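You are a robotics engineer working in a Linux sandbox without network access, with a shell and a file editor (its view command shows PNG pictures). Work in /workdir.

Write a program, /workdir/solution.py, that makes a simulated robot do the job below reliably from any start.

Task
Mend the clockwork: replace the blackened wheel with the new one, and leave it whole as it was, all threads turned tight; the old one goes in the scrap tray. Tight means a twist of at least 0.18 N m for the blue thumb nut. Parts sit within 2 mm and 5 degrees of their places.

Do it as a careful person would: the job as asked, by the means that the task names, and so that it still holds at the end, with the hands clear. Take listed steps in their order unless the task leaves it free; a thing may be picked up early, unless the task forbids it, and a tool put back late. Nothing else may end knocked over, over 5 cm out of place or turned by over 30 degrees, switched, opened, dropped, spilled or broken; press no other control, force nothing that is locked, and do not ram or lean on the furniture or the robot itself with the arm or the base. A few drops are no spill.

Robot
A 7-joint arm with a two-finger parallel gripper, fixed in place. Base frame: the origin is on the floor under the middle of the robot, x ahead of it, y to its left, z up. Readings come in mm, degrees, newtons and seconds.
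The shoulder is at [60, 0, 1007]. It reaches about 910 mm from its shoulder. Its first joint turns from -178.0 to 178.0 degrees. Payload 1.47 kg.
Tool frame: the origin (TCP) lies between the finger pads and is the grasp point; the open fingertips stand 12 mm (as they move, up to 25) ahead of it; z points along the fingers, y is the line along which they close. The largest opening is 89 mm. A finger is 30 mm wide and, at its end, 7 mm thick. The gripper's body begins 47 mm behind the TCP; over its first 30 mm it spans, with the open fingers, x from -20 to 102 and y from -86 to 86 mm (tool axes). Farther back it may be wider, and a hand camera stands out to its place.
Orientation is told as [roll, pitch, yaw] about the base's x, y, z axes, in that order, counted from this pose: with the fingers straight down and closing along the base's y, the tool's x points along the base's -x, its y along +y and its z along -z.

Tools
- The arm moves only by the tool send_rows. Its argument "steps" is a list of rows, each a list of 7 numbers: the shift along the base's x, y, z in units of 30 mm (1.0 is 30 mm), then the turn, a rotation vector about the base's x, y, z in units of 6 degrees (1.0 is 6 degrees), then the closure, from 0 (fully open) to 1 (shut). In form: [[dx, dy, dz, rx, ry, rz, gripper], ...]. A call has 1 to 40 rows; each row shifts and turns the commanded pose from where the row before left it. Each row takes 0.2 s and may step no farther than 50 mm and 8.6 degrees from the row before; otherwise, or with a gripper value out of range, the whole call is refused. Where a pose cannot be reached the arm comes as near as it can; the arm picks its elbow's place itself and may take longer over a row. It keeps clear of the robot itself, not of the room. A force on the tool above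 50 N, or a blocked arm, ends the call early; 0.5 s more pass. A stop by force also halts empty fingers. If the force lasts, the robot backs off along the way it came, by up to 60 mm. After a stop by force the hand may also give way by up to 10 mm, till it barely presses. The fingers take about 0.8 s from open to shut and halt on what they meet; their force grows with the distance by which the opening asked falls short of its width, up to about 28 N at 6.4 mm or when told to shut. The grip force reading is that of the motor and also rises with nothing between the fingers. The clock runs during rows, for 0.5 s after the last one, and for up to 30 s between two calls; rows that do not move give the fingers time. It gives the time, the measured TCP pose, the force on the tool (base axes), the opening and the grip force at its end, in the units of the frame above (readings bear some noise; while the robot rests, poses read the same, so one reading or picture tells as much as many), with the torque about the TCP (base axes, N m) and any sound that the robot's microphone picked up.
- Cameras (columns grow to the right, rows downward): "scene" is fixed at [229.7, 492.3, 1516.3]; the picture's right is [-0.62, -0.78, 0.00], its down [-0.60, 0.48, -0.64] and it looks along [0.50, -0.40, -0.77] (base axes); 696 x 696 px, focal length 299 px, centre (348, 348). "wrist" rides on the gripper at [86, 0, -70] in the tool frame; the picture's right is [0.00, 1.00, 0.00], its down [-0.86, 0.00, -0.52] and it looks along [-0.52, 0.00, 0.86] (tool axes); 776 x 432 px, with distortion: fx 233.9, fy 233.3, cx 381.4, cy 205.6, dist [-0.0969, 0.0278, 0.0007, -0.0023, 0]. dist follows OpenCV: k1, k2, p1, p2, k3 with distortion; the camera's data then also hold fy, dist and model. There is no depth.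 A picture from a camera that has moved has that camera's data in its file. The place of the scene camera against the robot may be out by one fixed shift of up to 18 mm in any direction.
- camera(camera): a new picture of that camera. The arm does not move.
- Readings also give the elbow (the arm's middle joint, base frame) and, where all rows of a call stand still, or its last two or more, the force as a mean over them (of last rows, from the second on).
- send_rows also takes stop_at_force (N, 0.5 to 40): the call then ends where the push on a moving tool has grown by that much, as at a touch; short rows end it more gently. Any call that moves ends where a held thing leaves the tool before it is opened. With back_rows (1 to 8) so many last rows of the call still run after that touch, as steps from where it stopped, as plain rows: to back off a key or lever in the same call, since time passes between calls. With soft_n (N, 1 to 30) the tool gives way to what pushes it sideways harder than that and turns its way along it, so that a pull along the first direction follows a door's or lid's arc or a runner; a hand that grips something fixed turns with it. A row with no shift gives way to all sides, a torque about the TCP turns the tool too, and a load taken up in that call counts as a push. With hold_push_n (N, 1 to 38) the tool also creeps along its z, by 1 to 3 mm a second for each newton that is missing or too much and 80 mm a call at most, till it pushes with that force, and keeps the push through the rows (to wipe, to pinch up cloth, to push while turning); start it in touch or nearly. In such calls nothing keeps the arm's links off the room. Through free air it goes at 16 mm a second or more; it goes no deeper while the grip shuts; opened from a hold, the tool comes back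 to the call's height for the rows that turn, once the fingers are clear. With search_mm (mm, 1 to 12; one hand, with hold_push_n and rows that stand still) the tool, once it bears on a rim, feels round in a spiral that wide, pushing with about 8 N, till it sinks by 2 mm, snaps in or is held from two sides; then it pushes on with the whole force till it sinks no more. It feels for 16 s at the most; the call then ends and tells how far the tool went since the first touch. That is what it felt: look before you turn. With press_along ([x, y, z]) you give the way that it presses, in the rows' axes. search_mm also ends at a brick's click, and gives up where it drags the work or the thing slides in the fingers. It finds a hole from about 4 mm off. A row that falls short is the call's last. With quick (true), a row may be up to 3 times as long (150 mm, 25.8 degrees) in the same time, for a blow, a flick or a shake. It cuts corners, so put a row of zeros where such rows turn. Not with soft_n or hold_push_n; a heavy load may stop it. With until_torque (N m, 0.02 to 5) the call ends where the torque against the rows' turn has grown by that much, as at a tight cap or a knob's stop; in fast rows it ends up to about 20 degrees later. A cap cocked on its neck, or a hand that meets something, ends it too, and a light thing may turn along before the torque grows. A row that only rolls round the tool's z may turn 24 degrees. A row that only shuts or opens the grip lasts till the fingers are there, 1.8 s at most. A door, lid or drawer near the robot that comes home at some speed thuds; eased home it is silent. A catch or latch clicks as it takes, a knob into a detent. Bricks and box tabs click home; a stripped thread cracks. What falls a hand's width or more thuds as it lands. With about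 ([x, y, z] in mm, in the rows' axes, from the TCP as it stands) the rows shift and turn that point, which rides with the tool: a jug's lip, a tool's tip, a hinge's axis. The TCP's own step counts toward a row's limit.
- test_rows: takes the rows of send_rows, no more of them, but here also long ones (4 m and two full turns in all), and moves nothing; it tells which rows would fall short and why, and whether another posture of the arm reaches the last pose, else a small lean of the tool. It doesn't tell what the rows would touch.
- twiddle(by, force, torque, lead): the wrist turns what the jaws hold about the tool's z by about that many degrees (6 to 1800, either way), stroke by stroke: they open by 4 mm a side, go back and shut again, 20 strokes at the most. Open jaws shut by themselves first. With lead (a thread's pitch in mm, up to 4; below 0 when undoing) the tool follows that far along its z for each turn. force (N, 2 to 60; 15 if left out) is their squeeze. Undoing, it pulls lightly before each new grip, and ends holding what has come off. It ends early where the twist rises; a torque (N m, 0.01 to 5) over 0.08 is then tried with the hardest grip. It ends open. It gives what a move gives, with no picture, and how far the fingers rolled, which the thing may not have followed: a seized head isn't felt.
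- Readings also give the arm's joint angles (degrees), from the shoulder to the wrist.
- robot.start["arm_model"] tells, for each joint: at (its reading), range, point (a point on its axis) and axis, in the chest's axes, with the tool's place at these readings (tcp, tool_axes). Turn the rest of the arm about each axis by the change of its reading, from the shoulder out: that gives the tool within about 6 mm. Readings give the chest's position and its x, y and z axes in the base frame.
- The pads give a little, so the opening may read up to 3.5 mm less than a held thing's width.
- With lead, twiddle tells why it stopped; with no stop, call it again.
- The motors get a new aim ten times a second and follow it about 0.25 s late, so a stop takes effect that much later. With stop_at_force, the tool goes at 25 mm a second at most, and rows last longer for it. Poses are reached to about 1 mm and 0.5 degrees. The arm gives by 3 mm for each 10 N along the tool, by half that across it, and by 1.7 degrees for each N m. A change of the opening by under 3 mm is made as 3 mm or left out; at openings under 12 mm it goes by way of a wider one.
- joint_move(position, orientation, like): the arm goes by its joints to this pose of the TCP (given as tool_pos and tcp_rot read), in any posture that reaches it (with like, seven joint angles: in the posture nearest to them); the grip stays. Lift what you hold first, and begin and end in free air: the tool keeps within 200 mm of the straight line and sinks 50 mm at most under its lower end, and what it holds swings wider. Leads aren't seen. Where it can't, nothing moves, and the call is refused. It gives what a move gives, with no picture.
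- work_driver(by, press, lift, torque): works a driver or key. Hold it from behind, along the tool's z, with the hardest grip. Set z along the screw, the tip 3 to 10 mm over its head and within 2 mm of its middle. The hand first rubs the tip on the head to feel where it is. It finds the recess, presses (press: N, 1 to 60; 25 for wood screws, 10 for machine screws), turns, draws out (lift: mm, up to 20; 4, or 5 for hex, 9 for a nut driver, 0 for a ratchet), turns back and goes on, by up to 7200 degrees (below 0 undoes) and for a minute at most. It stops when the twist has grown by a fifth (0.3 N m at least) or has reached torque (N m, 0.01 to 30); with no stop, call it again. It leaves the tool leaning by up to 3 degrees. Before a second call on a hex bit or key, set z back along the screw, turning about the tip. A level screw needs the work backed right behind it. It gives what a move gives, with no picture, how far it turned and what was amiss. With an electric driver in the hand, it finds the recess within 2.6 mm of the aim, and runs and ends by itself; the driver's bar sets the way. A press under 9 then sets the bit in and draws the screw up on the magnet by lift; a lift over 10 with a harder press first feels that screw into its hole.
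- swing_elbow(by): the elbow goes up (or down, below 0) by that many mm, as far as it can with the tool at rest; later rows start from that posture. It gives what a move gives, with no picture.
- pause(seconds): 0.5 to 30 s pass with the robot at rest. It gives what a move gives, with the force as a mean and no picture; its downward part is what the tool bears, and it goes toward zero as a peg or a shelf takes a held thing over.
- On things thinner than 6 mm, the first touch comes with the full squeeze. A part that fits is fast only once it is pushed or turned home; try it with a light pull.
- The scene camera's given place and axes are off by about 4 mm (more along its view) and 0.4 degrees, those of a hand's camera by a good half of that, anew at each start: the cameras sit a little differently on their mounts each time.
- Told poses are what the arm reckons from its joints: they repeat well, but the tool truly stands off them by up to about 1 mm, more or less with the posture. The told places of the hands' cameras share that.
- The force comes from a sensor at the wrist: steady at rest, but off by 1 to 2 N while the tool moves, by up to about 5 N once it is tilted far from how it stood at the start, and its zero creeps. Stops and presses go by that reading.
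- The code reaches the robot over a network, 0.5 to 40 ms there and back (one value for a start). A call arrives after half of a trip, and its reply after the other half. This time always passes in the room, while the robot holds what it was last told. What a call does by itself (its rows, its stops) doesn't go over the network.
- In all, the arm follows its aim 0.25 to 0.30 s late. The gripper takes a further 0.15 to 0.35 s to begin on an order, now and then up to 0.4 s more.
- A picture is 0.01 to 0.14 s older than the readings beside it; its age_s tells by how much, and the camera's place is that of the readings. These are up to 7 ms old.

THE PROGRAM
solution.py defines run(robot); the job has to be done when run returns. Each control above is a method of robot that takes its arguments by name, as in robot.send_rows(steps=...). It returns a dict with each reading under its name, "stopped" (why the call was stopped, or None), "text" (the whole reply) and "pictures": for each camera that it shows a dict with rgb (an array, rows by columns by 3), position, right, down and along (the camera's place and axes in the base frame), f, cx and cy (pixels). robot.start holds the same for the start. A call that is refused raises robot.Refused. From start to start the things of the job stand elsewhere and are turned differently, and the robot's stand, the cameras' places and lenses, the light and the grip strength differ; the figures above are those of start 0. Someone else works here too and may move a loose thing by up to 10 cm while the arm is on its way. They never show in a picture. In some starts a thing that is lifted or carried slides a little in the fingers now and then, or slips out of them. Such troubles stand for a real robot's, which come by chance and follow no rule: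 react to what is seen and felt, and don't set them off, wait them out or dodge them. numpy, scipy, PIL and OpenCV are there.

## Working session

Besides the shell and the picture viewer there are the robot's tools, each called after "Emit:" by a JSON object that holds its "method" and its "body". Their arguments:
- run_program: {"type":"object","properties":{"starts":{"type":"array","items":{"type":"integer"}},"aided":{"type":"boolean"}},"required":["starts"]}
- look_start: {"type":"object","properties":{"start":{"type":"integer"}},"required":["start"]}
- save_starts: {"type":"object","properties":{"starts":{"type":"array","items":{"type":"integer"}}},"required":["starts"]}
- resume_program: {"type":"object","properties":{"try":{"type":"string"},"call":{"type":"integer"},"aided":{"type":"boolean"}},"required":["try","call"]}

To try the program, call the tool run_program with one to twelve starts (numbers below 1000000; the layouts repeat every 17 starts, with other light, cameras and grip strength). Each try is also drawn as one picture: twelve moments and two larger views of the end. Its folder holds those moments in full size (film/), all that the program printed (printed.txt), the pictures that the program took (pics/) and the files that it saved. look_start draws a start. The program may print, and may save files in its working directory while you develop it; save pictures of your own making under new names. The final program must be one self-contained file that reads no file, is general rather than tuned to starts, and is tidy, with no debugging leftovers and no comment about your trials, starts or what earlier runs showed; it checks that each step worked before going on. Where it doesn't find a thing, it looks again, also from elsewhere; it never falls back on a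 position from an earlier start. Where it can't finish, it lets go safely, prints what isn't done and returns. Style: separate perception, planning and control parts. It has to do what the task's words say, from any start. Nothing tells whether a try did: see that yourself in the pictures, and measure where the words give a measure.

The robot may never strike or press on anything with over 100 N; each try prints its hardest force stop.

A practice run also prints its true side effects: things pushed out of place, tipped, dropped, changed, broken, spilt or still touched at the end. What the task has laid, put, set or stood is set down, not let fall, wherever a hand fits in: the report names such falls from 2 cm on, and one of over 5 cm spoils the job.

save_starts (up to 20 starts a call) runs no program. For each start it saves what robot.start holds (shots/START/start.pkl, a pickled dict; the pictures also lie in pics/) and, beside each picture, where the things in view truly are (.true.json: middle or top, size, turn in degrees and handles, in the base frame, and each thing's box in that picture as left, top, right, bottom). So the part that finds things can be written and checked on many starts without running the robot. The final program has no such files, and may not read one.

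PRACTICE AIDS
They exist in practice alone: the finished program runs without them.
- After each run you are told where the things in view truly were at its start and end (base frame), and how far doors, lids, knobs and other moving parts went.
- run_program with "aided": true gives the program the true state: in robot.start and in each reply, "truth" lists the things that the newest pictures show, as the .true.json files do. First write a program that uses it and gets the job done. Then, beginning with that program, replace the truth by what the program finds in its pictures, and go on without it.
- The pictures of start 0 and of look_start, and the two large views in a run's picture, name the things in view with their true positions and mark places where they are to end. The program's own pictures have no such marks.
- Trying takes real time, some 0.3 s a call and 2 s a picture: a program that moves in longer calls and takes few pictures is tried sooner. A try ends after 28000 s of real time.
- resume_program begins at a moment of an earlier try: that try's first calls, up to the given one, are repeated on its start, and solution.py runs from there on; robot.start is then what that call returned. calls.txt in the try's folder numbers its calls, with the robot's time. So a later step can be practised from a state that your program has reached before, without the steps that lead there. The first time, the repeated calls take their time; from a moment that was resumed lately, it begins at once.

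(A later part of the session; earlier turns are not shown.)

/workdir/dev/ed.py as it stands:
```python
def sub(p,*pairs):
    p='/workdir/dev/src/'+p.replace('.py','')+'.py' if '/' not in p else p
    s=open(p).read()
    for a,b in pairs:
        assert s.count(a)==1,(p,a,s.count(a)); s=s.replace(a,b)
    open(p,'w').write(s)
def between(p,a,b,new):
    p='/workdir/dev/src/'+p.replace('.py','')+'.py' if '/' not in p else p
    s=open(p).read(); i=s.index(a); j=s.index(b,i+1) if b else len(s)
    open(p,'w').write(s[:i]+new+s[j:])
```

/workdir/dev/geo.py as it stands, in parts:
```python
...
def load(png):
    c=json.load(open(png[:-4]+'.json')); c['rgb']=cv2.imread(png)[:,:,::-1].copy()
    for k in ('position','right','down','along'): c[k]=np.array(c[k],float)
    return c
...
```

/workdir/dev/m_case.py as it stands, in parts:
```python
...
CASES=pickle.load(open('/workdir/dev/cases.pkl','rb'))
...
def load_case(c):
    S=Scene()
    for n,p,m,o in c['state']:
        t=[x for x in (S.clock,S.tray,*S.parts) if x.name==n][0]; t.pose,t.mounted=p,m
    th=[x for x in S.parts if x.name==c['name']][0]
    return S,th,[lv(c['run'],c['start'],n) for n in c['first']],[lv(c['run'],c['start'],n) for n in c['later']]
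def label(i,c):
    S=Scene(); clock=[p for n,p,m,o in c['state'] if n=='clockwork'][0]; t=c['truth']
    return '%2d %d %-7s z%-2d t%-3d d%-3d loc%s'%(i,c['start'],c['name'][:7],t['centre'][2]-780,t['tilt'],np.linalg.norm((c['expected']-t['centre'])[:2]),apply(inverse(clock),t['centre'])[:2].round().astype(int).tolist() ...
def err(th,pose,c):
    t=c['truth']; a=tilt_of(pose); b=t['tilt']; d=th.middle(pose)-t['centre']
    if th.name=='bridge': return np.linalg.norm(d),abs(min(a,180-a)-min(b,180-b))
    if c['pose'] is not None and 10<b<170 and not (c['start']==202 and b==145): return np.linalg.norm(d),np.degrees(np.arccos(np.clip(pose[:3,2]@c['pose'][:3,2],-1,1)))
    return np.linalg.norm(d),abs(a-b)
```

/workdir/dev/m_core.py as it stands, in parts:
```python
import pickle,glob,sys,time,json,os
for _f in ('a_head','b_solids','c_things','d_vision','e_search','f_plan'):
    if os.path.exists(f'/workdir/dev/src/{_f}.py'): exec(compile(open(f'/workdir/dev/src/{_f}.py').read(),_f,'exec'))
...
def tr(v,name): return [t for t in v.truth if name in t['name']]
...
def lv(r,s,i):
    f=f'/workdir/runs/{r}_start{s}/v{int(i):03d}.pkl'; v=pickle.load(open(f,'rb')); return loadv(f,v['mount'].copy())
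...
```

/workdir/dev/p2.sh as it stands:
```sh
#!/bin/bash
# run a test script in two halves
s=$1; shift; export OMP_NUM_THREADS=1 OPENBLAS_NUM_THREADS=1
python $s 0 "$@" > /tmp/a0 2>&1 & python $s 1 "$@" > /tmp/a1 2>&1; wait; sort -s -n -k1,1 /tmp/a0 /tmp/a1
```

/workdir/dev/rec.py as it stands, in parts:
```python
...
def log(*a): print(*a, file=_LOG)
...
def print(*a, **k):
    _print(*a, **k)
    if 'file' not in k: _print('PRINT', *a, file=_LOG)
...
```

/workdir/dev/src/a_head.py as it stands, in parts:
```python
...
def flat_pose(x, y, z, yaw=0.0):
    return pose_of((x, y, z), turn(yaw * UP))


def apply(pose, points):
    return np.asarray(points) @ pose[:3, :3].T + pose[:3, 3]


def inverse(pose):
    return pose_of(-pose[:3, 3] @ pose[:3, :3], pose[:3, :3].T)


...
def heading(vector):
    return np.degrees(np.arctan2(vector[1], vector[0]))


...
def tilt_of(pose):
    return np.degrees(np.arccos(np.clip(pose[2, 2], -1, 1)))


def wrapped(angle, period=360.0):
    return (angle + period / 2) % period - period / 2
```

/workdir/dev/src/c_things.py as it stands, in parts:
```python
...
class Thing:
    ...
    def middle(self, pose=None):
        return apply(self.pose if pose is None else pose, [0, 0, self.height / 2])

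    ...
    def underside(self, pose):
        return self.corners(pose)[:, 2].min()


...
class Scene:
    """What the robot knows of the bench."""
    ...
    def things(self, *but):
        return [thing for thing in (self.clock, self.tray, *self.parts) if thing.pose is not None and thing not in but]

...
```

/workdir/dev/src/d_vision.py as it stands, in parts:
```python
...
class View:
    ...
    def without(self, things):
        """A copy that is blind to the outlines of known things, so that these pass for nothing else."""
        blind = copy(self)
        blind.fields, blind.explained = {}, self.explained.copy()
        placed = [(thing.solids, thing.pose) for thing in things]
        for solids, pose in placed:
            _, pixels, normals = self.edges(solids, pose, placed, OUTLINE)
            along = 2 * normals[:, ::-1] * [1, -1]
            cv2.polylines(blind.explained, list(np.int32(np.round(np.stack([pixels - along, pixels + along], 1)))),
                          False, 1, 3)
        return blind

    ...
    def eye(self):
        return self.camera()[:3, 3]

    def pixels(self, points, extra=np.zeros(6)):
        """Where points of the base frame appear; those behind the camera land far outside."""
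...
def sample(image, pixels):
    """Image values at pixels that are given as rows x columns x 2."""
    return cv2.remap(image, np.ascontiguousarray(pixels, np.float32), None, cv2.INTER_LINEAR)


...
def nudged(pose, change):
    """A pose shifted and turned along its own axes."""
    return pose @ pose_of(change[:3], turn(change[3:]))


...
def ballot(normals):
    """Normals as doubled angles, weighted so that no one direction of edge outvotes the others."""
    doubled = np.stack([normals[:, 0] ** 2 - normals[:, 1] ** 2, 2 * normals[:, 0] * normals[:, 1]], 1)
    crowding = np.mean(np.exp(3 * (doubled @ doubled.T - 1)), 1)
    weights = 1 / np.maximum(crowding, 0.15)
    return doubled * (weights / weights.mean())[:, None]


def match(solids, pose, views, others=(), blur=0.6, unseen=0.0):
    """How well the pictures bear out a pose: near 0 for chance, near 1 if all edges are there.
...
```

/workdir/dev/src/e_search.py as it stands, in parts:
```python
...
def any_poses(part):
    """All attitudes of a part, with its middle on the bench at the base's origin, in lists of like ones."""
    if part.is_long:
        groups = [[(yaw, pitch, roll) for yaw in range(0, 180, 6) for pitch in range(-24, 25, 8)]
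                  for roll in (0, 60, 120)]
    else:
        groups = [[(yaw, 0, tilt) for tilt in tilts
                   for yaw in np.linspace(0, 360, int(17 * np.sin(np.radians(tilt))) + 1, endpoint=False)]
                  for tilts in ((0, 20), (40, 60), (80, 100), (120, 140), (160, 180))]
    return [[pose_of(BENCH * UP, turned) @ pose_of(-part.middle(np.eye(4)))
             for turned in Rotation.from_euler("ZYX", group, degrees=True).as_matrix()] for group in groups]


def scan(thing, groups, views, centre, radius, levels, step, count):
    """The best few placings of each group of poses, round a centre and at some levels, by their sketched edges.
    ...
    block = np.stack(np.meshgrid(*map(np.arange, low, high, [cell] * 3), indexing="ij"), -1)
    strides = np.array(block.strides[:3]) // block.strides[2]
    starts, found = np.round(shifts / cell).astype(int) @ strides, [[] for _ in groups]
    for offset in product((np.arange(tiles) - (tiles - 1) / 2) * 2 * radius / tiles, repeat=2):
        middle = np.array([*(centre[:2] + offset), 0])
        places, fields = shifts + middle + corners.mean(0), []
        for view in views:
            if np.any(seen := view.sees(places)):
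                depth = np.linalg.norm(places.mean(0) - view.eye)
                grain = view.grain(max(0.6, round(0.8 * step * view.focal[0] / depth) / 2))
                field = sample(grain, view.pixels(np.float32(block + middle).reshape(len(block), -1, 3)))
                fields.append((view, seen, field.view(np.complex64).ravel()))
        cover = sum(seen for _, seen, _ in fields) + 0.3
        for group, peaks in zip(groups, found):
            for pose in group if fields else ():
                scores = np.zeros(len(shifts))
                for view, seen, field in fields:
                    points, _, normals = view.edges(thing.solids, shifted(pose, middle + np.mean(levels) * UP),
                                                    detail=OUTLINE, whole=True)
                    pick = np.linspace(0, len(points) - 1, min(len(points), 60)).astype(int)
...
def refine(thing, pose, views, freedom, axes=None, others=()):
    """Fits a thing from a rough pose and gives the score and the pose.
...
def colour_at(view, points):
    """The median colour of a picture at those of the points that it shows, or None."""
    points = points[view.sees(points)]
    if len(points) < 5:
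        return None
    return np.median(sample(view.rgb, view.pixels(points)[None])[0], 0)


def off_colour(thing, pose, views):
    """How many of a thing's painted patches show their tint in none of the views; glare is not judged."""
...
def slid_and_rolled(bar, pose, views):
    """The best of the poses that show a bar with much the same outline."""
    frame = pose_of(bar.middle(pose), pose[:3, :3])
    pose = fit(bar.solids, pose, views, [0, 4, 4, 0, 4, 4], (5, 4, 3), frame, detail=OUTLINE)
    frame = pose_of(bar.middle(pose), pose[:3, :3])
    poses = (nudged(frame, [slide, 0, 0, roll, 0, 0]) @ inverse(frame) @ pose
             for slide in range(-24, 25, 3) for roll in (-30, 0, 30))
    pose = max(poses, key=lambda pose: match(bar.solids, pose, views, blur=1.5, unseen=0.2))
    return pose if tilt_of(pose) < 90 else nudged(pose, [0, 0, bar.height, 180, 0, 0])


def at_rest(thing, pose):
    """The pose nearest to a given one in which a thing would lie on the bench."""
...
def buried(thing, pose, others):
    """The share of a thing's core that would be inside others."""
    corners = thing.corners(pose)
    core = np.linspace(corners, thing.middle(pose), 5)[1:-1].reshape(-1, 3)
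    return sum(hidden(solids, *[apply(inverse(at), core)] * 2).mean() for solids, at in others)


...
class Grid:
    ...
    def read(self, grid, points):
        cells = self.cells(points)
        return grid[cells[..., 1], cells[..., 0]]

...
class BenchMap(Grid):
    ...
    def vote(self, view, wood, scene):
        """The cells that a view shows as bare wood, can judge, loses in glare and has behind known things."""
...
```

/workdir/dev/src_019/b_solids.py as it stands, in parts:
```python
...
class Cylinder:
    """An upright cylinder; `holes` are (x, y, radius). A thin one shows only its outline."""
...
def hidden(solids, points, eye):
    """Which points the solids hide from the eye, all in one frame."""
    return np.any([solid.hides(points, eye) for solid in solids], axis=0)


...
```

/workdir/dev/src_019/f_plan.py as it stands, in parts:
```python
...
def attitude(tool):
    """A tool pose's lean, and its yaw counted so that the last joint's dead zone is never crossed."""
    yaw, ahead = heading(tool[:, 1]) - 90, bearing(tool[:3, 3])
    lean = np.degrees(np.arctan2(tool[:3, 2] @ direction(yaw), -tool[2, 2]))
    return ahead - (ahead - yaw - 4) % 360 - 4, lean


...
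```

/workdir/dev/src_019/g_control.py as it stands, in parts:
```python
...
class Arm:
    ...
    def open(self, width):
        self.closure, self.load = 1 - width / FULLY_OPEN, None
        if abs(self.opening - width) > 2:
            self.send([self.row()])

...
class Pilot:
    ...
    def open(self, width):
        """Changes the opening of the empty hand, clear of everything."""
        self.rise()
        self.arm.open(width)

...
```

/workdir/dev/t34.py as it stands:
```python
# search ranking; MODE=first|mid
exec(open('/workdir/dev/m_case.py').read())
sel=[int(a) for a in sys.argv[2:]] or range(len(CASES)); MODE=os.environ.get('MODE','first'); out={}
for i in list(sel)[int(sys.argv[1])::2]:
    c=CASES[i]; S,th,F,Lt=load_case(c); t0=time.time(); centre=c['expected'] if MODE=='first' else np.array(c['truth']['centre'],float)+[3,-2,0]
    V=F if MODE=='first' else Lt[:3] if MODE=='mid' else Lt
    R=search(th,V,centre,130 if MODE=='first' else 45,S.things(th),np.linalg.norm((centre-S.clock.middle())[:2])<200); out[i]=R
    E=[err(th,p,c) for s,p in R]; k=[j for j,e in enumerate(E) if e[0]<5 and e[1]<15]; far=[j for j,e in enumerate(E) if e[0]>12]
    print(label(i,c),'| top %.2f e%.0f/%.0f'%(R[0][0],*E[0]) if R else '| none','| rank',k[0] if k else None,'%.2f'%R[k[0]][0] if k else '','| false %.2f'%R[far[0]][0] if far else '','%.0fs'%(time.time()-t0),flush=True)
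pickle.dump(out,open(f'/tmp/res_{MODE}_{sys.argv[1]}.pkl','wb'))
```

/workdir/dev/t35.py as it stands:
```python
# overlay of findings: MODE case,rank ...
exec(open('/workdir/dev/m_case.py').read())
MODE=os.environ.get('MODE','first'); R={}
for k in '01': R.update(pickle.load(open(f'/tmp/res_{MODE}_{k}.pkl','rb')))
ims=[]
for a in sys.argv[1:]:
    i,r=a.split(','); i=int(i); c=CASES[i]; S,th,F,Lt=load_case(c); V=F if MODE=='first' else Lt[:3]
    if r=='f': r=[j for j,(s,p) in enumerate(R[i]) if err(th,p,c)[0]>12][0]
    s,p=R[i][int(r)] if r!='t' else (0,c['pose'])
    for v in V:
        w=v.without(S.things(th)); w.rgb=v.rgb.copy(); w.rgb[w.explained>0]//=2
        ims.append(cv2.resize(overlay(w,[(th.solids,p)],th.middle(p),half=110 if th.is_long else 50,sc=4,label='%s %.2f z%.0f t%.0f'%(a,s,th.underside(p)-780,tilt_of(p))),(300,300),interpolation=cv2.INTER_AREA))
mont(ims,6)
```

```bash
cd /workdir; cat > dev/t36.py <<'E'
# collar evidence for nuts
exec(open('/workdir/dev/m_case.py').read())
collar=[Cylinder(0,0,7,0,2.7)]
body=[Cylinder(0,0,12.45,2.7,12.7)]
def flip(p): return nudged(p,[0,0,15.4,180,0,0])
for i,c in enumerate(CASES):
    if 'nut' not in c['name']: continue
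    S,th,F,Lt=load_case(c); o=[]
    for V in (Lt[:3],Lt[3:]):
        p=c['pose'] if c['pose'] is not None else None
        if p is None: continue
        for q in (p,flip(p)):
            if c['truth']['centre'][2]<795: s,q=refine(th,at_rest(th,q),V,[4,4,0,0,0],np.eye(3))
            else: s,q=refine(th,q,V,[4,4,4,8,8])
            o.append('%.2f c%.2f b%.2f'%(s,match(collar,q,V,[(body,q)]),match(body,q,V)))
        o.append('|')
    print(label(i,c)[:28],'  '.join(o))
E
python dev/t36.py
```

```text
 0 200 first t z6  t180 d57  0.69 c0.19 b0.81  0.65 c0.00 b0.66  |  0.66 c0.15 b0.84  0.69 c0.00 b0.74  |
 1 200 first t z12 t90  d6   0.60 c0.48 b0.67  0.59 c0.39 b0.66  |  0.59 c0.35 b0.67  0.59 c0.34 b0.67  |
 2 200 first t z6  t0   d1   0.83 c0.00 b0.85  0.61 c0.01 b0.81  |  0.86 c0.00 b0.87  0.66 c0.02 b0.84  |
 3 200 second  z47 t68  d31  0.66 c0.20 b0.69  0.54 c0.13 b0.67  |  0.57 c0.36 b0.59  0.50 c0.19 b0.59  |
 5 202 first t z6  t0   d38  0.86 c0.00 b0.86  0.64 c0.06 b0.80  |  0.85 c0.00 b0.87  0.65 c0.02 b0.83  |
 6 202 second  z38 t145 d26  0.35 c0.09 b0.49  0.41 c0.00 b0.51  |  0.27 c0.22 b0.29  0.29 c0.00 b0.34  |
 7 203 first t z6  t0   d23  0.84 c0.00 b0.85  0.65 c0.01 b0.84  |  0.87 c0.00 b0.88  0.69 c0.04 b0.88  |
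 8 203 second  z45 t25  d33  0.63 c0.00 b0.62  0.47 c0.08 b0.62  |  0.60 c0.00 b0.57  0.47 c0.22 b0.60  |
 9 204 second  z12 t90  d8   0.66 c0.42 b0.68  0.58 c0.27 b0.68  |  0.59 c0.40 b0.63  0.57 c0.30 b0.63  |
14 205 first t z6  t0   d20  0.84 c0.00 b0.84  0.66 c0.02 b0.84  |  0.86 c0.00 b0.87  0.68 c0.05 b0.86  |
16 206 second  z6  t0   d33  0.84 c0.00 b0.84  0.64 c0.00 b0.82  |  0.84 c0.00 b0.87  0.65 c0.04 b0.86  |
29 207 first t z32 t0   d44  0.74 c0.00 b0.72  0.55 c0.02 b0.72  |  0.77 c0.00 b0.75  0.58 c0.02 b0.76  |
30 208 second  z6  t180 d161 0.65 c0.17 b0.80  0.74 c0.00 b0.76  |  0.64 c0.24 b0.82  0.69 c0.00 b0.77  |
31 208 second  z12 t90  d5   0.57 c0.33 b0.63  0.55 c0.33 b0.64  |  0.57 c0.35 b0.58  0.51 c0.26 b0.58  |
38 208 second  z6  t0   d73  0.85 c0.00 b0.85  0.64 c0.09 b0.79  |  0.84 c0.00 b0.85  0.64 c0.09 b0.81  |
39 209 second  z71 t0   d32  0.70 c0.00 b0.69  0.49 c0.06 b0.68  |  0.71 c0.00 b0.71  0.54 c0.03 b0.71  |
46 210 first t z12 t90  d100 0.52 c0.27 b0.61  0.54 c0.35 b0.60  |  0.53 c0.25 b0.59  0.53 c0.41 b0.59  |
```

```bash
cd /workdir; cat > dev/t36.py <<'E'
# collar evidence for nuts in poised / in-hand views, and free height in look-round views
exec(open('/workdir/dev/m_case.py').read())
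import re
collar=[Cylinder(0,0,7,0,2.7,[(0,0,4.0)])]; collar0=[Cylinder(0,0,7,0,2.7)]
body=[Cylinder(0,0,12.45,2.7,12.7)]
def flip(p): return nudged(p,[0,0,15.4,180,0,0])
th=Scene().nuts[0]
for i,c in enumerate(CASES):
    if 'nut' not in c['name'] or c['truth']['tilt'] not in (0,180): continue
    S,th,F,Lt=load_case(c); o=[]
    for V in (Lt[:3],Lt[3:]):
        p=flat_pose(*c['truth']['centre'][:2],c['truth']['centre'][2]-6.4)
        s,q=refine(th,p,V,[4,4,4,0,0]); o.append('z%.1f c%.2f'%(q[2,3]-780,match(collar0,flip(q),V,[(body,flip(q))])))
    print(label(i,c)[:28],'  '.join(o))
for d in sorted(glob.glob('/workdir/runs/01[5-9]_start*')):
    for l in open(d+'/log.txt'):
        m=re.match(r'#\d+ SNAP (\d+) look<check<pick_up',l)
        if not m: continue
        v=lv(d.split('/')[-1][:3],d.split('start')[-1],m.group(1)); tip=apply(v.tool,[0,0,25])
        ts=[t for t in tr(v,'thumb nut') if np.linalg.norm((t['centre']-tip)[:2])<20 and t['centre'][2]<790 and t['tilt'] in (0,180)]
        if not ts: continue
        t=ts[0]; p=flat_pose(*t['centre'][:2],780-2.7*(t['tilt']==180)); s,q=refine(th,p,[v],[3,3,0,0,0])
        # wrong-height fit too
        s2,q2=refine(th,flat_pose(*t['centre'][:2],780-2.7*(t['tilt']==0)),[v],[3,3,0,0,0])
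        print(v.name,t['tilt'],'lean %.0f'%attitude(v.tool)[1],'%.2f c%.2f | %.2f c%.2f'%(s,match(collar0,flip(q),[v],[(body,flip(q))]),s2,match(collar0,flip(q2),[v],[(body,flip(q2))])))
E
python dev/t36.py | awk '{ if (NR<=10 || $2==180 || NR%3==0) print }'
```

```text
 0 200 first t z6  t180 d57  z-3.5 c0.20  z-3.1 c0.15
 2 200 first t z6  t0   d1   z-0.7 c0.00  z-0.6 c0.04
 5 202 first t z6  t0   d38  z0.3 c0.01  z-0.2 c0.04
 7 203 first t z6  t0   d23  z-1.5 c0.02  z-1.2 c0.06
14 205 first t z6  t0   d20  z-1.0 c0.03  z-1.0 c0.08
16 206 second  z6  t0   d33  z-0.6 c-0.01  z-0.5 c0.08
29 207 first t z32 t0   d44  z26.0 c0.02  z26.4 c0.02
30 208 second  z6  t180 d161 z-2.6 c0.18  z-3.3 c0.23
38 208 second  z6  t0   d73  z0.1 c0.02  z-0.4 c0.06
39 209 second  z71 t0   d32  z65.0 c0.06  z65.6 c0.04
015/s0/v055 0 lean -0 0.76 c0.06 | 0.76 c0.06
015/s109/v046 0 lean -0 0.78 c0.04 | 0.77 c0.01
015/s111/v063 180 lean 12 0.65 c0.37 | 0.64 c0.40
015/s111/v066 180 lean 0 0.69 c0.17 | 0.67 c0.21
015/s118/v051 0 lean -0 0.76 c0.05 | 0.75 c0.03
015/s3/v061 0 lean 12 0.74 c0.04 | 0.70 c-0.00
015/s3/v072 0 lean 12 0.74 c0.04 | 0.20 c0.26
015/s3/v084 0 lean 12 0.74 c0.07 | 0.73 c0.03
016/s110/v031 0 lean 28 0.67 c0.09 | 0.28 c0.20
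016/s116/v036 0 lean 28 0.70 c0.13 | 0.67 c0.13
017/s102/v111 180 lean 28 0.64 c0.27 | 0.60 c0.24
017/s110/v039 0 lean 28 0.70 c0.05 | 0.27 c0.28
017/s116/v029 0 lean 28 0.69 c0.20 | 0.64 c0.17
017/s129/v029 0 lean 28 0.62 c0.10 | 0.59 c0.08
018/s137/v042 0 lean -0 0.77 c0.04 | 0.76 c0.05
018/s138/v048 0 lean 0 0.75 c0.10 | 0.75 c0.08
018/s141/v052 0 lean 0 0.74 c0.06 | 0.74 c0.05
018/s144/v048 0 lean -0 0.74 c0.03 | 0.75 c0.03
018/s149/v043 0 lean 0 0.76 c0.09 | 0.76 c0.07
018/s151/v063 0 lean 0 0.79 c0.05 | 0.78 c0.04
018/s152/v018 0 lean -0 0.79 c0.00 | 0.77 c-0.01
019/s200/v021 180 lean 28 0.63 c0.38 | 0.17 c0.07
019/s200/v171 0 lean 0 0.77 c0.04 | 0.76 c0.01
019/s206/v024 0 lean -0 0.77 c0.04 | 0.76 c0.01
019/s208/v022 180 lean 28 0.48 c0.22 | 0.40 c0.15
```

```bash
cd /workdir; cat > /tmp/t.py <<'E'
exec(open('/workdir/dev/m_case.py').read())
for i in (4,41,45):
  c=CASES[i]; S,th,F,Lt=load_case(c); p=c['pose']; C=np.array(c['truth']['centre'],float); print(i,p.round(2))
  for VV in (Lt[:3],Lt[3:]):
    V=[v.without(S.things(th)) for v in VV]; oth=[(o.solids,o.pose) for o in S.things(th)]
    print('ref',round(match(th.solids,p,V,oth,unseen=0.2),2),round(match(th.solids,p,V),2),'buried',round(buried(th,p,oth),2),'colour',off_colour(th,p,V),'under',th.underside(p)-780)
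    if th.is_long:
      R=scan(th,any_poses(th),V,C,60,np.arange(12,84,4),4,6)
      print([((th.middle(q)-C).round().astype(int).tolist(),round(np.degrees(np.arccos(abs(q[:3,0]@p[:3,0]))))) for q in R])
E
python /tmp/t.py; MODE=mid python dev/t35.py 4,t 41,t
```

```text
4 [[ 6.6000e-01 -2.7000e-01 -7.0000e-01  6.5248e+02]
 [-7.0000e-01  1.3000e-01 -7.0000e-01  2.2317e+02]
 [ 2.8000e-01  9.5000e-01 -1.1000e-01  8.1279e+02]
 [ 0.0000e+00  0.0000e+00  0.0000e+00  1.0000e+00]]
ref 0.53 0.55 buried 0.0 colour 0 under 0.6993191703713819
[([44, 48, 0], 43), ([32, 48, 0], 45), ([48, 40, -8], 49), ([56, 40, -20], 43), ([56, 48, 12], 47), ([28, 52, 12], 44), ([56, 56, 44], 50), ([52, 52, 12], 43), ([36, 48, -4], 39), ([20, 44, 20], 45), ([56, 52, 28], 61), ([12, -4, 4], 1), ([-12, 8, -4], 1), ([52, 40, 0], 46), ([-4, 4, 4], 9), ([-4, -4, -4], 9), ([52, 40, -12], 43), ([-20, 20, -4], 9)]
ref 0.46 0.48 buried 0.0 colour 0 under 0.6993191703713819
[([12, 4, -8], 8), ([16, -52, -20], 47), ([12, -60, -12], 40), ([8, 8, 4], 1), ([12, -44, -12], 41), ([12, -44, -20], 45), ([8, 0, 0], 1), ([12, 0, -16], 1), ([4, 8, -20], 1), ([8, 8, -8], 10), ([0, 8, 0], 1), ([0, 0, 8], 1), ([4, 0, -8], 17), ([-4, 8, -8], 7), ([0, -56, -16], 54), ([8, -4, -20], 18), ([0, -44, -12], 54), ([12, -40, -8], 47)]
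41 [[ 6.1000e-01 -7.8000e-01 -1.4000e-01  5.2920e+02]
 [-7.5000e-01 -6.3000e-01  1.8000e-01  4.1286e+02]
 [-2.3000e-01 -0.0000e+00 -9.7000e-01  8.0772e+02]
 [ 0.0000e+00  0.0000e+00  0.0000e+00  1.0000e+00]]
ref 0.7 0.72 buried 0.0 colour 0 under 0.8239322998343823
[([-4, -4, -12], 6), ([0, 0, 0], 4), ([-8, 8, 0], 6), ([-12, 52, 8], 37), ([-16, 8, -12], 23), ([4, 4, 12], 4), ([-4, -4, -12], 4), ([4, 8, -8], 4), ([0, 0, 4], 6), ([20, -4, -12], 14), ([4, -12, -8], 6), ([8, 48, 24], 37), ([8, 4, -8], 11), ([4, 44, 48], 14), ([4, 52, 40], 18), ([16, -4, -8], 11), ([-8, 48, 48], 11), ([0, 52, 56], 14)]
ref 0.72 0.74 buried 0.0 colour 0 under 0.8239322998343823
[([-4, -4, -12], 6), ([0, 0, 0], 6), ([-12, 52, 8], 37), ([-8, 8, 0], 6), ([-16, 8, -12], 23), ([8, -12, -8], 4), ([-4, -4, -8], 6), ([4, 8, -8], 4), ([20, -4, -12], 14), ([8, 40, 56], 38), ([0, 0, 4], 6), ([-12, 52, 0], 37), ([4, 4, -12], 11), ([12, -4, -12], 11), ([4, 52, 44], 18), ([-8, 48, 48], 11), ([4, 48, 32], 18), ([0, 52, 16], 15)]
45 [[ 6.5000e-01 -3.0000e-01 -7.0000e-01  7.1108e+02]
 [ 7.6000e-01  3.3000e-01  5.6000e-01  1.6449e+02]
 [ 7.0000e-02 -8.9000e-01  4.4000e-01  8.1617e+02]
 [ 0.0000e+00  0.0000e+00  0.0000e+00  1.0000e+00]]
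ref 0.35 0.37 buried 0.0 colour 1 under 25.507994036156106
ref 0.3 0.32 buried 0.0 colour 0 under 25.507994036156106
```

View /workdir/dev/m0.png

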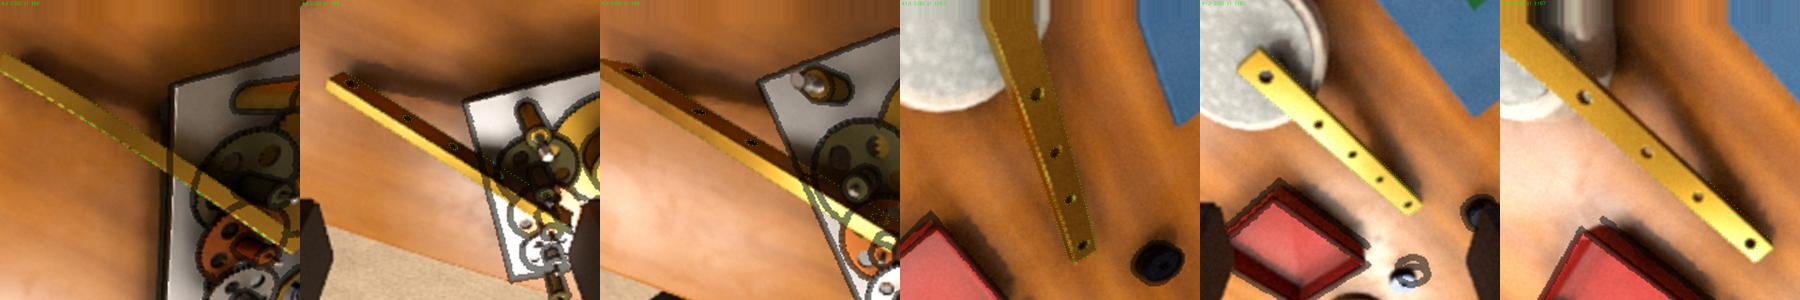

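```bash
cd /workdir; python - <<'E'
exec(open('/workdir/dev/ed.py').read())
sub('e_search',("for roll in (0, 60, 120)]","for roll in (0, 45, 90, 135)]"))
sub('d_vision',("False, 1, 3)","False, 1, int(os.environ.get('TH',3)))"))
sub('dev/t34.py',("np.linalg.norm((centre-S.clock.middle())[:2])<200","True"))
E
for TH in 3 5; do for M in first mid; do echo TH $TH $M; TH=$TH MODE=$M dev/p2.sh dev/t34.py 4 15 41 47 45 18 8 22 | cut -c1-24,42-; done; done
```

```text
TH 3 first
 4 201 bridge  z32 t97  ] | top 0.51 e1/1 | rank 0 0.51 | false 0.22 45s
 8 203 second  z45 t25  | top 0.48 e3/3 | rank 0 0.48 | false 0.21 9s
15 205 bridge  z45 t118 | top 0.46 e76/28 | rank None  | false 0.46 44s
18 206 silver  z46 t121 | top 0.37 e2/0 | rank 0 0.37 | false 0.06 17s
22 207 silver  z47 t105 | top 0.38 e1/1 | rank 0 0.38 | false 0.14 16s
41 209 bridge  z24 t166 4] | top 0.25 e26/76 | rank None  | false 0.25 41s
45 209 silver  z43 t65   | top 0.10 e107/125 | rank None  | false 0.10 17s
47 211 bridge  z79 t0    | top 0.48 e1/2 | rank 0 0.48 | false 0.23 41s
TH 3 mid
 4 201 bridge  z32 t97  ] | top 0.48 e2/1 | rank 0 0.48 | false 0.23 39s
 8 203 second  z45 t25  | top 0.54 e3/3 | rank 0 0.54 | false 0.24 8s
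15 205 bridge  z45 t118 | top 0.24 e16/28 | rank None  | false 0.24 38s
18 206 silver  z46 t121 | top 0.35 e3/2 | rank 0 0.35 | false 0.07 15s
22 207 silver  z47 t105 | top 0.38 e1/0 | rank 0 0.38 | false 0.07 17s
41 209 bridge  z24 t166 4] | top 0.62 e1/3 | rank 0 0.62 | false 0.40 38s
45 209 silver  z43 t65   | top 0.16 e2/10 | rank 0 0.16 | false 0.02 16s
47 211 bridge  z79 t0    | top 0.61 e1/2 | rank 0 0.61 | false 0.42 35s
TH 5 first
 4 201 bridge  z32 t97  ] | top 0.45 e9/1 | rank 1 0.42 | false 0.30 40s
 8 203 second  z45 t25  | top 0.46 e3/2 | rank 0 0.46 | false 0.16 9s
15 205 bridge  z45 t118 | top 0.37 e75/28 | rank None  | false 0.37 39s
18 206 silver  z46 t121 | top 0.35 e2/1 | rank 0 0.35 | false 0.04 18s
22 207 silver  z47 t105 | top 0.38 e1/0 | rank 0 0.38 | false 0.14 16s
41 209 bridge  z24 t166 4] | top 0.25 e26/76 | rank None  | false 0.25 37s
45 209 silver  z43 t65   | top 0.16 e3/8 | rank 0 0.16 | false 0.05 18s
47 211 bridge  z79 t0    | top 0.32 e2/5 | rank 0 0.32 | false 0.19 40s
TH 5 mid
 4 201 bridge  z32 t97  ] | top 0.47 e2/1 | rank 0 0.47 | false 0.20 36s
 8 203 second  z45 t25  | top 0.54 e3/3 | rank 0 0.54 | false 0.23 8s
15 205 bridge  z45 t118 | top 0.23 e16/27 | rank None  | false 0.23 37s
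18 206 silver  z46 t121 | top 0.35 e3/2 | rank 0 0.35 | false 0.07 16s
22 207 silver  z47 t105 | top 0.39 e1/0 | rank 0 0.39 | false 0.07 14s
41 209 bridge  z24 t166 4] | top 0.62 e1/3 | rank 0 0.62 | false 0.40 39s
45 209 silver  z43 t65   | top 0.21 e9/178 | rank 2 0.09 | false 0.03 15s
47 211 bridge  z79 t0    | top 0.59 e1/2 | rank 0 0.59 | false 0.27 35s
```

```bash
cd /workdir; python - <<'E'
exec(open('/workdir/dev/ed.py').read())
sub('d_vision',("False, 1, int(os.environ.get('TH',3)))","False, 1, 3)"))
sub('e_search',("[0, 4, 4, 0, 4, 4], (5, 4, 3)","[0, 4, 4, 15, 4, 4], (5, 4, 3, 3)"),("for roll in (-30, 0, 30))","for roll in (-15, 0, 15))"))
E
MODE=first dev/p2.sh dev/t34.py 4 15 10 17 21 28 37 40| cut -c1-24,42-; cat > /tmp/t.py <<'E'
exec(open('/workdir/dev/m_case.py').read())
R={}
for k in '01': R.update(pickle.load(open(f'/tmp/res_first_{k}.pkl','rb')))
xs=np.arange(-60,61,8.0)+4
P=np.array([(x,y,z) for x in xs for y,z in ((0,7.8),(0,0.3),(7.9,4),(-7.9,4))])
def col(th,p,V):
    o=[]
    for v in V:
        c=colour_at(v,apply(p,P[~hidden(th.solids,P,apply(inverse(p),v.eye))]))
        if c is not None: o.append('%3d %.2f %.2f'%(c[0],c[1]/c[0],c[2]/c[0]))
    return ' | '.join(o)
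for i in sorted(R):
    c=CASES[i]; S,th,F,Lt=load_case(c)
    print(i,'TRUE ',col(th,c['pose'],F+Lt[:3]))
    for s,p in [(s,p) for s,p in R[i] if err(th,p,c)[0]>25][:2]: print('   %.2f'%s,col(th,p,F),'t%.0f z%.0f'%(tilt_of(p),th.underside(p)-780))
E
python /tmp/t.py
```

```text
 4 201 bridge  z32 t97  ] | top 0.43 e6/1 | rank 1 0.43 | false 0.33 39s
10 204 bridge  z51 t10   | top 0.56 e1/1 | rank 0 0.56 | false 0.35 31s
15 205 bridge  z45 t118 | top 0.46 e76/28 | rank None  | false 0.46 38s
17 206 bridge  z4  t0    | top 0.57 e2/0 | rank 0 0.57 | false 0.32 32s
21 207 bridge  z43 t13  | top 0.62 e1/2 | rank 0 0.62 | false 0.33 30s
28 207 bridge  z4  t0    | top 0.55 e1/0 | rank 0 0.55 | false 0.41 34s
37 208 bridge  z4  t0    | top 0.58 e2/0 | rank 0 0.58 | false 0.38 36s
40 209 bridge  z4  t180 ] | top 0.63 e2/0 | rank 0 0.63 | false 0.37 32s
4 TRUE  105 0.62 0.12 | 142 0.65 0.17 | 159 0.66 0.19 | 135 0.65 0.18 | 160 0.75 0.35 | 119 0.56 0.20
   0.13 101 0.61 0.23 |  94 0.55 0.15 | 104 0.56 0.21 t0 z0
   0.07 104 0.60 0.23 |  92 0.55 0.16 | 104 0.55 0.20 t9 z-1
10 TRUE   82 0.71 0.14 |  82 0.58 0.16 |  87 0.60 0.19 |  89 0.63 0.10 |  87 0.56 0.07 |  68 0.56 0.07
   0.35 108 0.72 0.38 | 105 0.56 0.15 |  96 0.57 0.23 t90 z0
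   0.35 108 0.72 0.38 | 105 0.56 0.15 |  96 0.57 0.24 t90 z0
15 TRUE   63 0.54 0.06 |  70 0.65 0.10 |  99 0.68 0.19 |  67 0.58 0.06 |  71 0.69 0.15 |  86 0.65 0.17
   0.46  74 0.81 0.68 |  65 0.56 0.11 |  70 0.57 0.14 t90 z0
   0.46  74 0.83 0.69 |  66 0.55 0.12 |  70 0.58 0.14 t90 z0
17 TRUE   78 0.48 0.02 |  84 0.67 0.16 |  94 0.66 0.15 |  90 0.68 0.12 |  53 0.51 0.03 | 109 0.71 0.17
   0.32 136 0.60 0.21 | 123 0.59 0.19 | 134 0.59 0.20 t78 z0
   0.30  85 0.75 0.61 |  54 0.53 0.17 |  66 0.61 0.22 t90 z0
21 TRUE   70 0.60 0.09 |  72 0.59 0.13 | 124 0.69 0.24 |  77 0.62 0.09 | 101 0.66 0.13 | 118 0.73 0.24
   0.33  87 0.86 0.75 |  51 0.53 0.12 |  52 0.57 0.22 t90 z0
   0.28  89 0.84 0.74 |  72 0.56 0.17 |  63 0.59 0.30 t90 z0
28 TRUE   81 0.43 0.01 |  95 0.63 0.14 | 127 0.67 0.23 |  87 0.63 0.11 |  93 0.52 0.05 | 171 0.77 0.28
   0.41  81 0.85 0.72 |  51 0.53 0.11 |  60 0.59 0.25 t90 z0
   0.40  81 0.84 0.70 |  53 0.53 0.11 |  57 0.58 0.25 t90 z0
37 TRUE   94 0.44 0.01 |  99 0.60 0.10 | 112 0.67 0.15 |  96 0.65 0.14 |  72 0.57 0.04 | 157 0.70 0.24
   0.38  94 0.81 0.35 |  77 0.55 0.15 |  64 0.57 0.20 t90 z0
   0.38  93 0.84 0.61 |  95 0.56 0.17 |  75 0.56 0.21 t90 z0
40 TRUE  114 0.62 0.11 | 206 0.73 0.23 | 170 0.73 0.24 | 137 0.65 0.16 | 143 0.76 0.38 | 204 0.74 0.24
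   0.37 170 0.57 0.21 | 113 0.65 0.27 |  84 0.62 0.37 t81 z7
   0.35 140 0.60 0.19 | 133 0.61 0.32 | 147 0.68 0.21 t90 z0
```

```bash
cd /workdir; python - <<'E'
exec(open('/workdir/dev/ed.py').read())
sub('d_vision',("weights / weights.mean())","weights / max(weights.mean(), 2))"),("weighted so that no one direction of edge outvotes the others.","weighted so that no one direction of edge carries the vote."))
E
MODE=first dev/p2.sh dev/t34.py 4 15 10 17 21 28 | cut -c1-24,42-; cat > /tmp/t.py <<'E'
exec(open('/workdir/dev/m_case.py').read())
for i in (15,):
  c=CASES[i]; S,th,F,Lt=load_case(c); p=c['pose']; C=np.array(c['truth']['centre'],float)
  for VV in (F,Lt[:3],Lt[3:]):
    V=[v.without(S.things(th)) for v in VV]; oth=[(o.solids,o.pose) for o in S.things(th)]
    print('ref',round(match(th.solids,p,V,oth,unseen=0.2),2),round(match(th.solids,p,V),2),'buried',round(buried(th,p,oth),2))
    R=scan(th,any_poses(th),V,c['expected'],60,np.arange(12,84,4),4,6)
    for q in R:
        a=np.degrees(np.arccos(abs(q[:3,0]@p[:3,0])))
        if np.linalg.norm(th.middle(q)-C)<30 and a<12:
            r=slid_and_rolled(th,q,V); s,f=refine(th,r,V,[4,4,4,12,3])
            print((th.middle(q)-C).round(),round(a),round(tilt_of(q)),'->',(th.middle(r)-C).round(),round(tilt_of(r)),'->',round(s,2),(th.middle(f)-C).round(),round(tilt_of(f)))
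E
python /tmp/t.py
```

```text
 4 201 bridge  z32 t97  ] | top 0.36 e2/0 | rank 0 0.36 | false 0.22 40s
10 204 bridge  z51 t10   | top 0.54 e1/1 | rank 0 0.54 | false 0.24 42s
15 205 bridge  z45 t118 | top 0.30 e76/28 | rank None  | false 0.30 38s
17 206 bridge  z4  t0    | top 0.57 e2/0 | rank 0 0.57 | false 0.22 43s
21 207 bridge  z43 t13  | top 0.62 e1/2 | rank 0 0.62 | false 0.26 33s
28 207 bridge  z4  t0    | top 0.55 e1/0 | rank 0 0.55 | false 0.32 34s
ref 0.32 0.35 buried 0.0
ref 0.32 0.35 buried 0.0
ref 0.18 0.19 buried 0.0
[-1. -5.  3.] 2 0 -> [-1. -5.  5.] 3 -> 0.14 [-1. -5.  5.] 12
[-1. -1. 19.] 2 0 -> [-10.  -2.  19.] 11 -> 0.14 [-11.  -3.  23.] 20
[-1. -5. -1.] 2 45 -> [-1. -3.  0.] 60 -> 0.41 [ 1. -3.  0.] 60
[  3.  -1. -13.] 8 46 -> [  3.  -0. -13.] 42 -> 0.21 [  1.  -0. -13.] 41
[-9. -1. -9.] 2 45 -> [-0. -0. -7.] 43 -> 0.27 [ 1. -1. -7.] 43
[-1. -5. -1.] 2 90 -> [-1. -5. -1.] 87 -> 0.22 [-0. -5. -1.] 88
[-13.  -5.  -1.] 2 90 -> [-1. -4. -3.] 90 -> 0.21 [-0. -4. -3.] 89
[  3.  -5. -13.] 7 90 -> [  0.  -5. -13.] 83 -> 0.24 [  1.  -4. -10.] 83
[ 11.  -9. -21.] 10 90 -> [  8. -10. -22.] 76 -> 0.23 [  5. -12. -21.] 64
[ -5.  -9. -25.] 2 90 -> [ -8. -10. -25.] 83 -> 0.17 [-10. -11. -25.] 77
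[-1.  3. -1.] 2 135 -> [-1.  2. -0.] 42 -> 0.15 [-1.  3.  2.] 27
[ 19.   7. -13.] 2 135 -> [  1.   6. -10.] 39 -> 0.2 [  0.   6. -12.] 33
[15. 11. -1.] 2 135 -> [-0. 11.  0.] 12 -> 0.2 [-1. 10. -2.] 23
```

```bash
cd /workdir; cat > /tmp/t.py <<'E'
exec(open('/workdir/dev/m_case.py').read())
for i,c in enumerate(CASES):
    if c['name']=='bridge':
        last=[p for n,p,m,o in c['state'] if n=='bridge'][0]; print(i,'turn',round(wrapped(heading(c['pose'][:,0])-heading(last[:,0]),180)),'pitch',round(np.degrees(np.arcsin(c['pose'][2,0]))))
for i in (15,):
  c=CASES[i]; S,th,F,Lt=load_case(c); p=c['pose']; C=np.array(c['truth']['centre'],float)
  for VV in (F,Lt[:3]):
    V=[v.without(S.things(th)) for v in VV]
    G=any_poses(th)
    for g in (1,):
      R=scan(th,G[g:g+1],V,c['expected'],60,np.arange(12,84,4),4,40)
      print([(j,(th.middle(q)-C).round().astype(int).tolist(),round(np.degrees(np.arccos(abs(q[:3,0]@p[:3,0]))))) for j,q in enumerate(R) if j<6 or np.linalg.norm(th.middle(q)-C)<25])
E
python /tmp/t.py;  python dev/t35.py 15,t 15,0
```

```text
4 turn -9 pitch 16
10 turn -2 pitch -8
15 turn 10 pitch 2
17 turn -12 pitch 0
21 turn 10 pitch 1
28 turn 4 pitch 0
37 turn 7 pitch 0
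40 turn -4 pitch 0
41 turn -1 pitch -13
47 turn -12 pitch 0
[(0, [7, 75, -29], 14), (1, [27, 71, -33], 24), (2, [11, 75, -13], 24), (3, [-53, 75, -13], 8), (4, [-1, 75, -21], 14), (5, [-61, 71, -21], 15), (18, [-5, -5, -5], 10), (22, [-5, 3, 11], 10), (28, [-5, -5, -17], 10)]
[(0, [11, 75, -33], 14), (1, [31, 71, -33], 22), (2, [15, 75, -21], 20), (3, [43, 75, -33], 22), (4, [15, 79, -1], 30), (5, [39, 75, -21], 15), (36, [-5, -9, -17], 10)]
```

View /workdir/dev/m0.png

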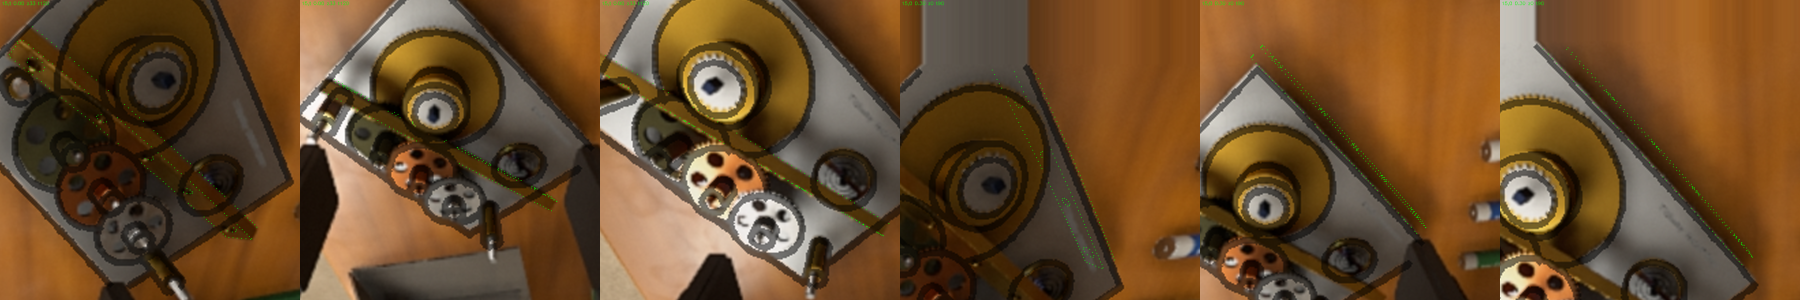

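```bash
cd /workdir; python - <<'E'
exec(open('/workdir/dev/ed.py').read())
sub('e_search',("""                depth = np.linalg.norm(places.mean(0) - view.eye)
                grain = view.grain(max(0.6, round(0.8 * step * view.focal[0] / depth) / 2))
                field = sample(grain, view.pixels(np.float32(block + middle).reshape(len(block), -1, 3)))
""","""                spread = max(0.6, round(0.8 * step * view.focal[0] / np.linalg.norm(places.mean(0) - view.eye)) / 2)
                thin = view.grain(spread) - view.grain(3 * spread + 2)
                field = sample(thin, view.pixels(np.float32(block + middle).reshape(len(block), -1, 3)))
"""),
("""        groups = [[(yaw, pitch, roll) for yaw in range(0, 180, 6) for pitch in range(-24, 25, 8)]
                  for roll in (0, 45, 90, 135)]
""","""        groups = [list(product(heading(part.pose[:, 0]) + np.arange(-28, 29, 4), range(-24, 25, 6), [roll]))
                  for roll in (0, 45, 90, 135)]
"""),
('''"""All attitudes of a part, with its middle on the bench at the base's origin, in lists of like ones."""''','''"""The attitudes that a fall may give a part, in lists of like ones, with its middle at the base's origin."""'''))
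E
MODE=first dev/p2.sh dev/t34.py | cut -c1-24,42-
```

```text
 0 200 first t z6  t180 ] | top 0.61 e2/0 | rank 0 0.61 | false 0.38 11s
 1 200 first t z12 t90  8] | top 0.49 e3/179 | rank 2 0.48 | false 0.33 12s
 2 200 first t z6  t0   0] | top 0.88 e2/0 | rank 0 0.88 | false 0.31 11s
 3 200 second  z47 t68  | top 0.52 e2/0 | rank 0 0.52 | false 0.27 11s
 4 201 bridge  z32 t97  ] | top 0.36 e2/0 | rank 0 0.36 | false 0.28 37s
 5 202 first t z6  t0   ] | top 0.87 e3/0 | rank 0 0.87 | false -0.02 11s
 6 202 second  z38 t145 | top 0.51 e4/0 | rank 0 0.51 | false 0.24 10s
 7 203 first t z6  t0   1] | top 0.86 e2/0 | rank 0 0.86 | false 0.28 10s
 8 203 second  z45 t25  | top 0.48 e3/3 | rank 0 0.48 | false 0.21 10s
 9 204 second  z12 t90  ] | top 0.39 e1/1 | rank 0 0.39 | false 0.09 11s
10 204 bridge  z51 t10   | top 0.54 e1/1 | rank 0 0.54 | false 0.21 38s
11 204 silver  z15 t53  ] | top 0.28 e2/3 | rank 0 0.28 | false 0.12 18s
12 204 copper  z68 t0    top 0.48 e1/1 | rank 0 0.48 | false 0.10 18s
13 204 new whe z15 t0   ] | top 0.59 e1/0 | rank 0 0.59 | false 0.18 22s
14 205 first t z6  t0   6] | top 0.85 e2/0 | rank 0 0.85 | false 0.35 10s
15 205 bridge  z45 t118 | top 0.21 e89/28 | rank None  | false 0.21 32s
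16 206 second  z6  t0   9] | top 0.86 e2/0 | rank 0 0.86 | false 0.30 12s
17 206 bridge  z4  t0    | top 0.54 e2/0 | rank 0 0.54 | false 0.30 31s
18 206 silver  z46 t121 | top 0.37 e2/0 | rank 0 0.37 | false 0.08 19s
19 206 silver  z15 t54  3] | top 0.56 e2/1 | rank 0 0.56 | false 0.14 20s
20 206 blacken z41 t0   | top 0.51 e1/1 | rank 0 0.51 | false 0.27 21s
21 207 bridge  z43 t13  | top 0.62 e1/2 | rank 0 0.62 | false 0.20 30s
22 207 silver  z47 t105 | top 0.38 e1/1 | rank 0 0.38 | false 0.07 19s
23 207 silver  z15 t0   9] | top 0.70 e1/0 | rank 0 0.70 | false 0.31 16s
24 207 copper  z41 t0   | top 0.54 e2/0 | rank 0 0.54 | false 0.07 14s
25 207 new whe z41 t0    | top 0.43 e1/0 | rank 0 0.43 | false 0.22 13s
26 207 silver  z15 t52  ] | top 0.28 e2/5 | rank 0 0.28 | false 0.15 14s
27 207 silver  z15 t51  ] | top 0.49 e0/4 | rank 0 0.49 | false 0.15 20s
28 207 bridge  z4  t0    | top 0.55 e1/0 | rank 0 0.55 | false 0.34 30s
29 207 first t z32 t0   | top 0.71 e1/2 | rank 0 0.71 | false 0.27 10s
30 208 second  z6  t180  | top 0.19 e143/32 | rank None  | false 0.19 10s
31 208 second  z12 t90  8] | top 0.55 e2/4 | rank 0 0.55 | false 0.20 10s
32 208 silver  z15 t0   3] | top 0.73 e1/0 | rank 0 0.73 | false 0.26 18s
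33 208 copper  z41 t0   | top 0.57 e2/0 | rank 0 0.57 | false 0.13 16s
34 208 new whe z67 t24   | top 0.38 e2/0 | rank 0 0.38 | false 0.18 15s
35 208 copper  z15 t136 | top 0.46 e2/1 | rank 0 0.46 | false 0.10 14s
36 208 copper  z15 t0   4] | top 0.60 e2/0 | rank 0 0.60 | false 0.17 19s
37 208 bridge  z4  t0    | top 0.58 e2/0 | rank 0 0.58 | false 0.38 28s
38 208 second  z6  t0   ] | top 0.78 e1/0 | rank 0 0.78 | false 0.31 9s
39 209 second  z71 t0   | top 0.56 e1/1 | rank 0 0.56 | false 0.23 7s
40 209 bridge  z4  t180 ] | top 0.63 e2/0 | rank 0 0.63 | false 0.28 33s
41 209 bridge  z24 t166 4] | top 0.43 e3/1 | rank 0 0.43 | false 0.40 34s
42 209 blacken z40 t131 ] | top 0.57 e1/2 | rank 0 0.57 | false 0.47 16s
43 209 blacken z16 t7   ] | top 0.58 e1/1 | rank 0 0.58 | false 0.19 16s
44 209 copper  z15 t0   2] | top 0.56 e1/0 | rank 0 0.56 | false 0.15 19s
45 209 silver  z43 t65   | top 0.03 e108/140 | rank None  | false 0.03 16s
46 210 first t z12 t90  ] | top 0.45 e2/1 | rank 0 0.45 | false 0.29 11s
47 211 bridge  z79 t0    | top 0.48 e2/2 | rank 0 0.48 | false 0.25 32s
48 211 silver  z16 t146 ] | top 0.65 e1/1 | rank 0 0.65 | false 0.18 22s
```

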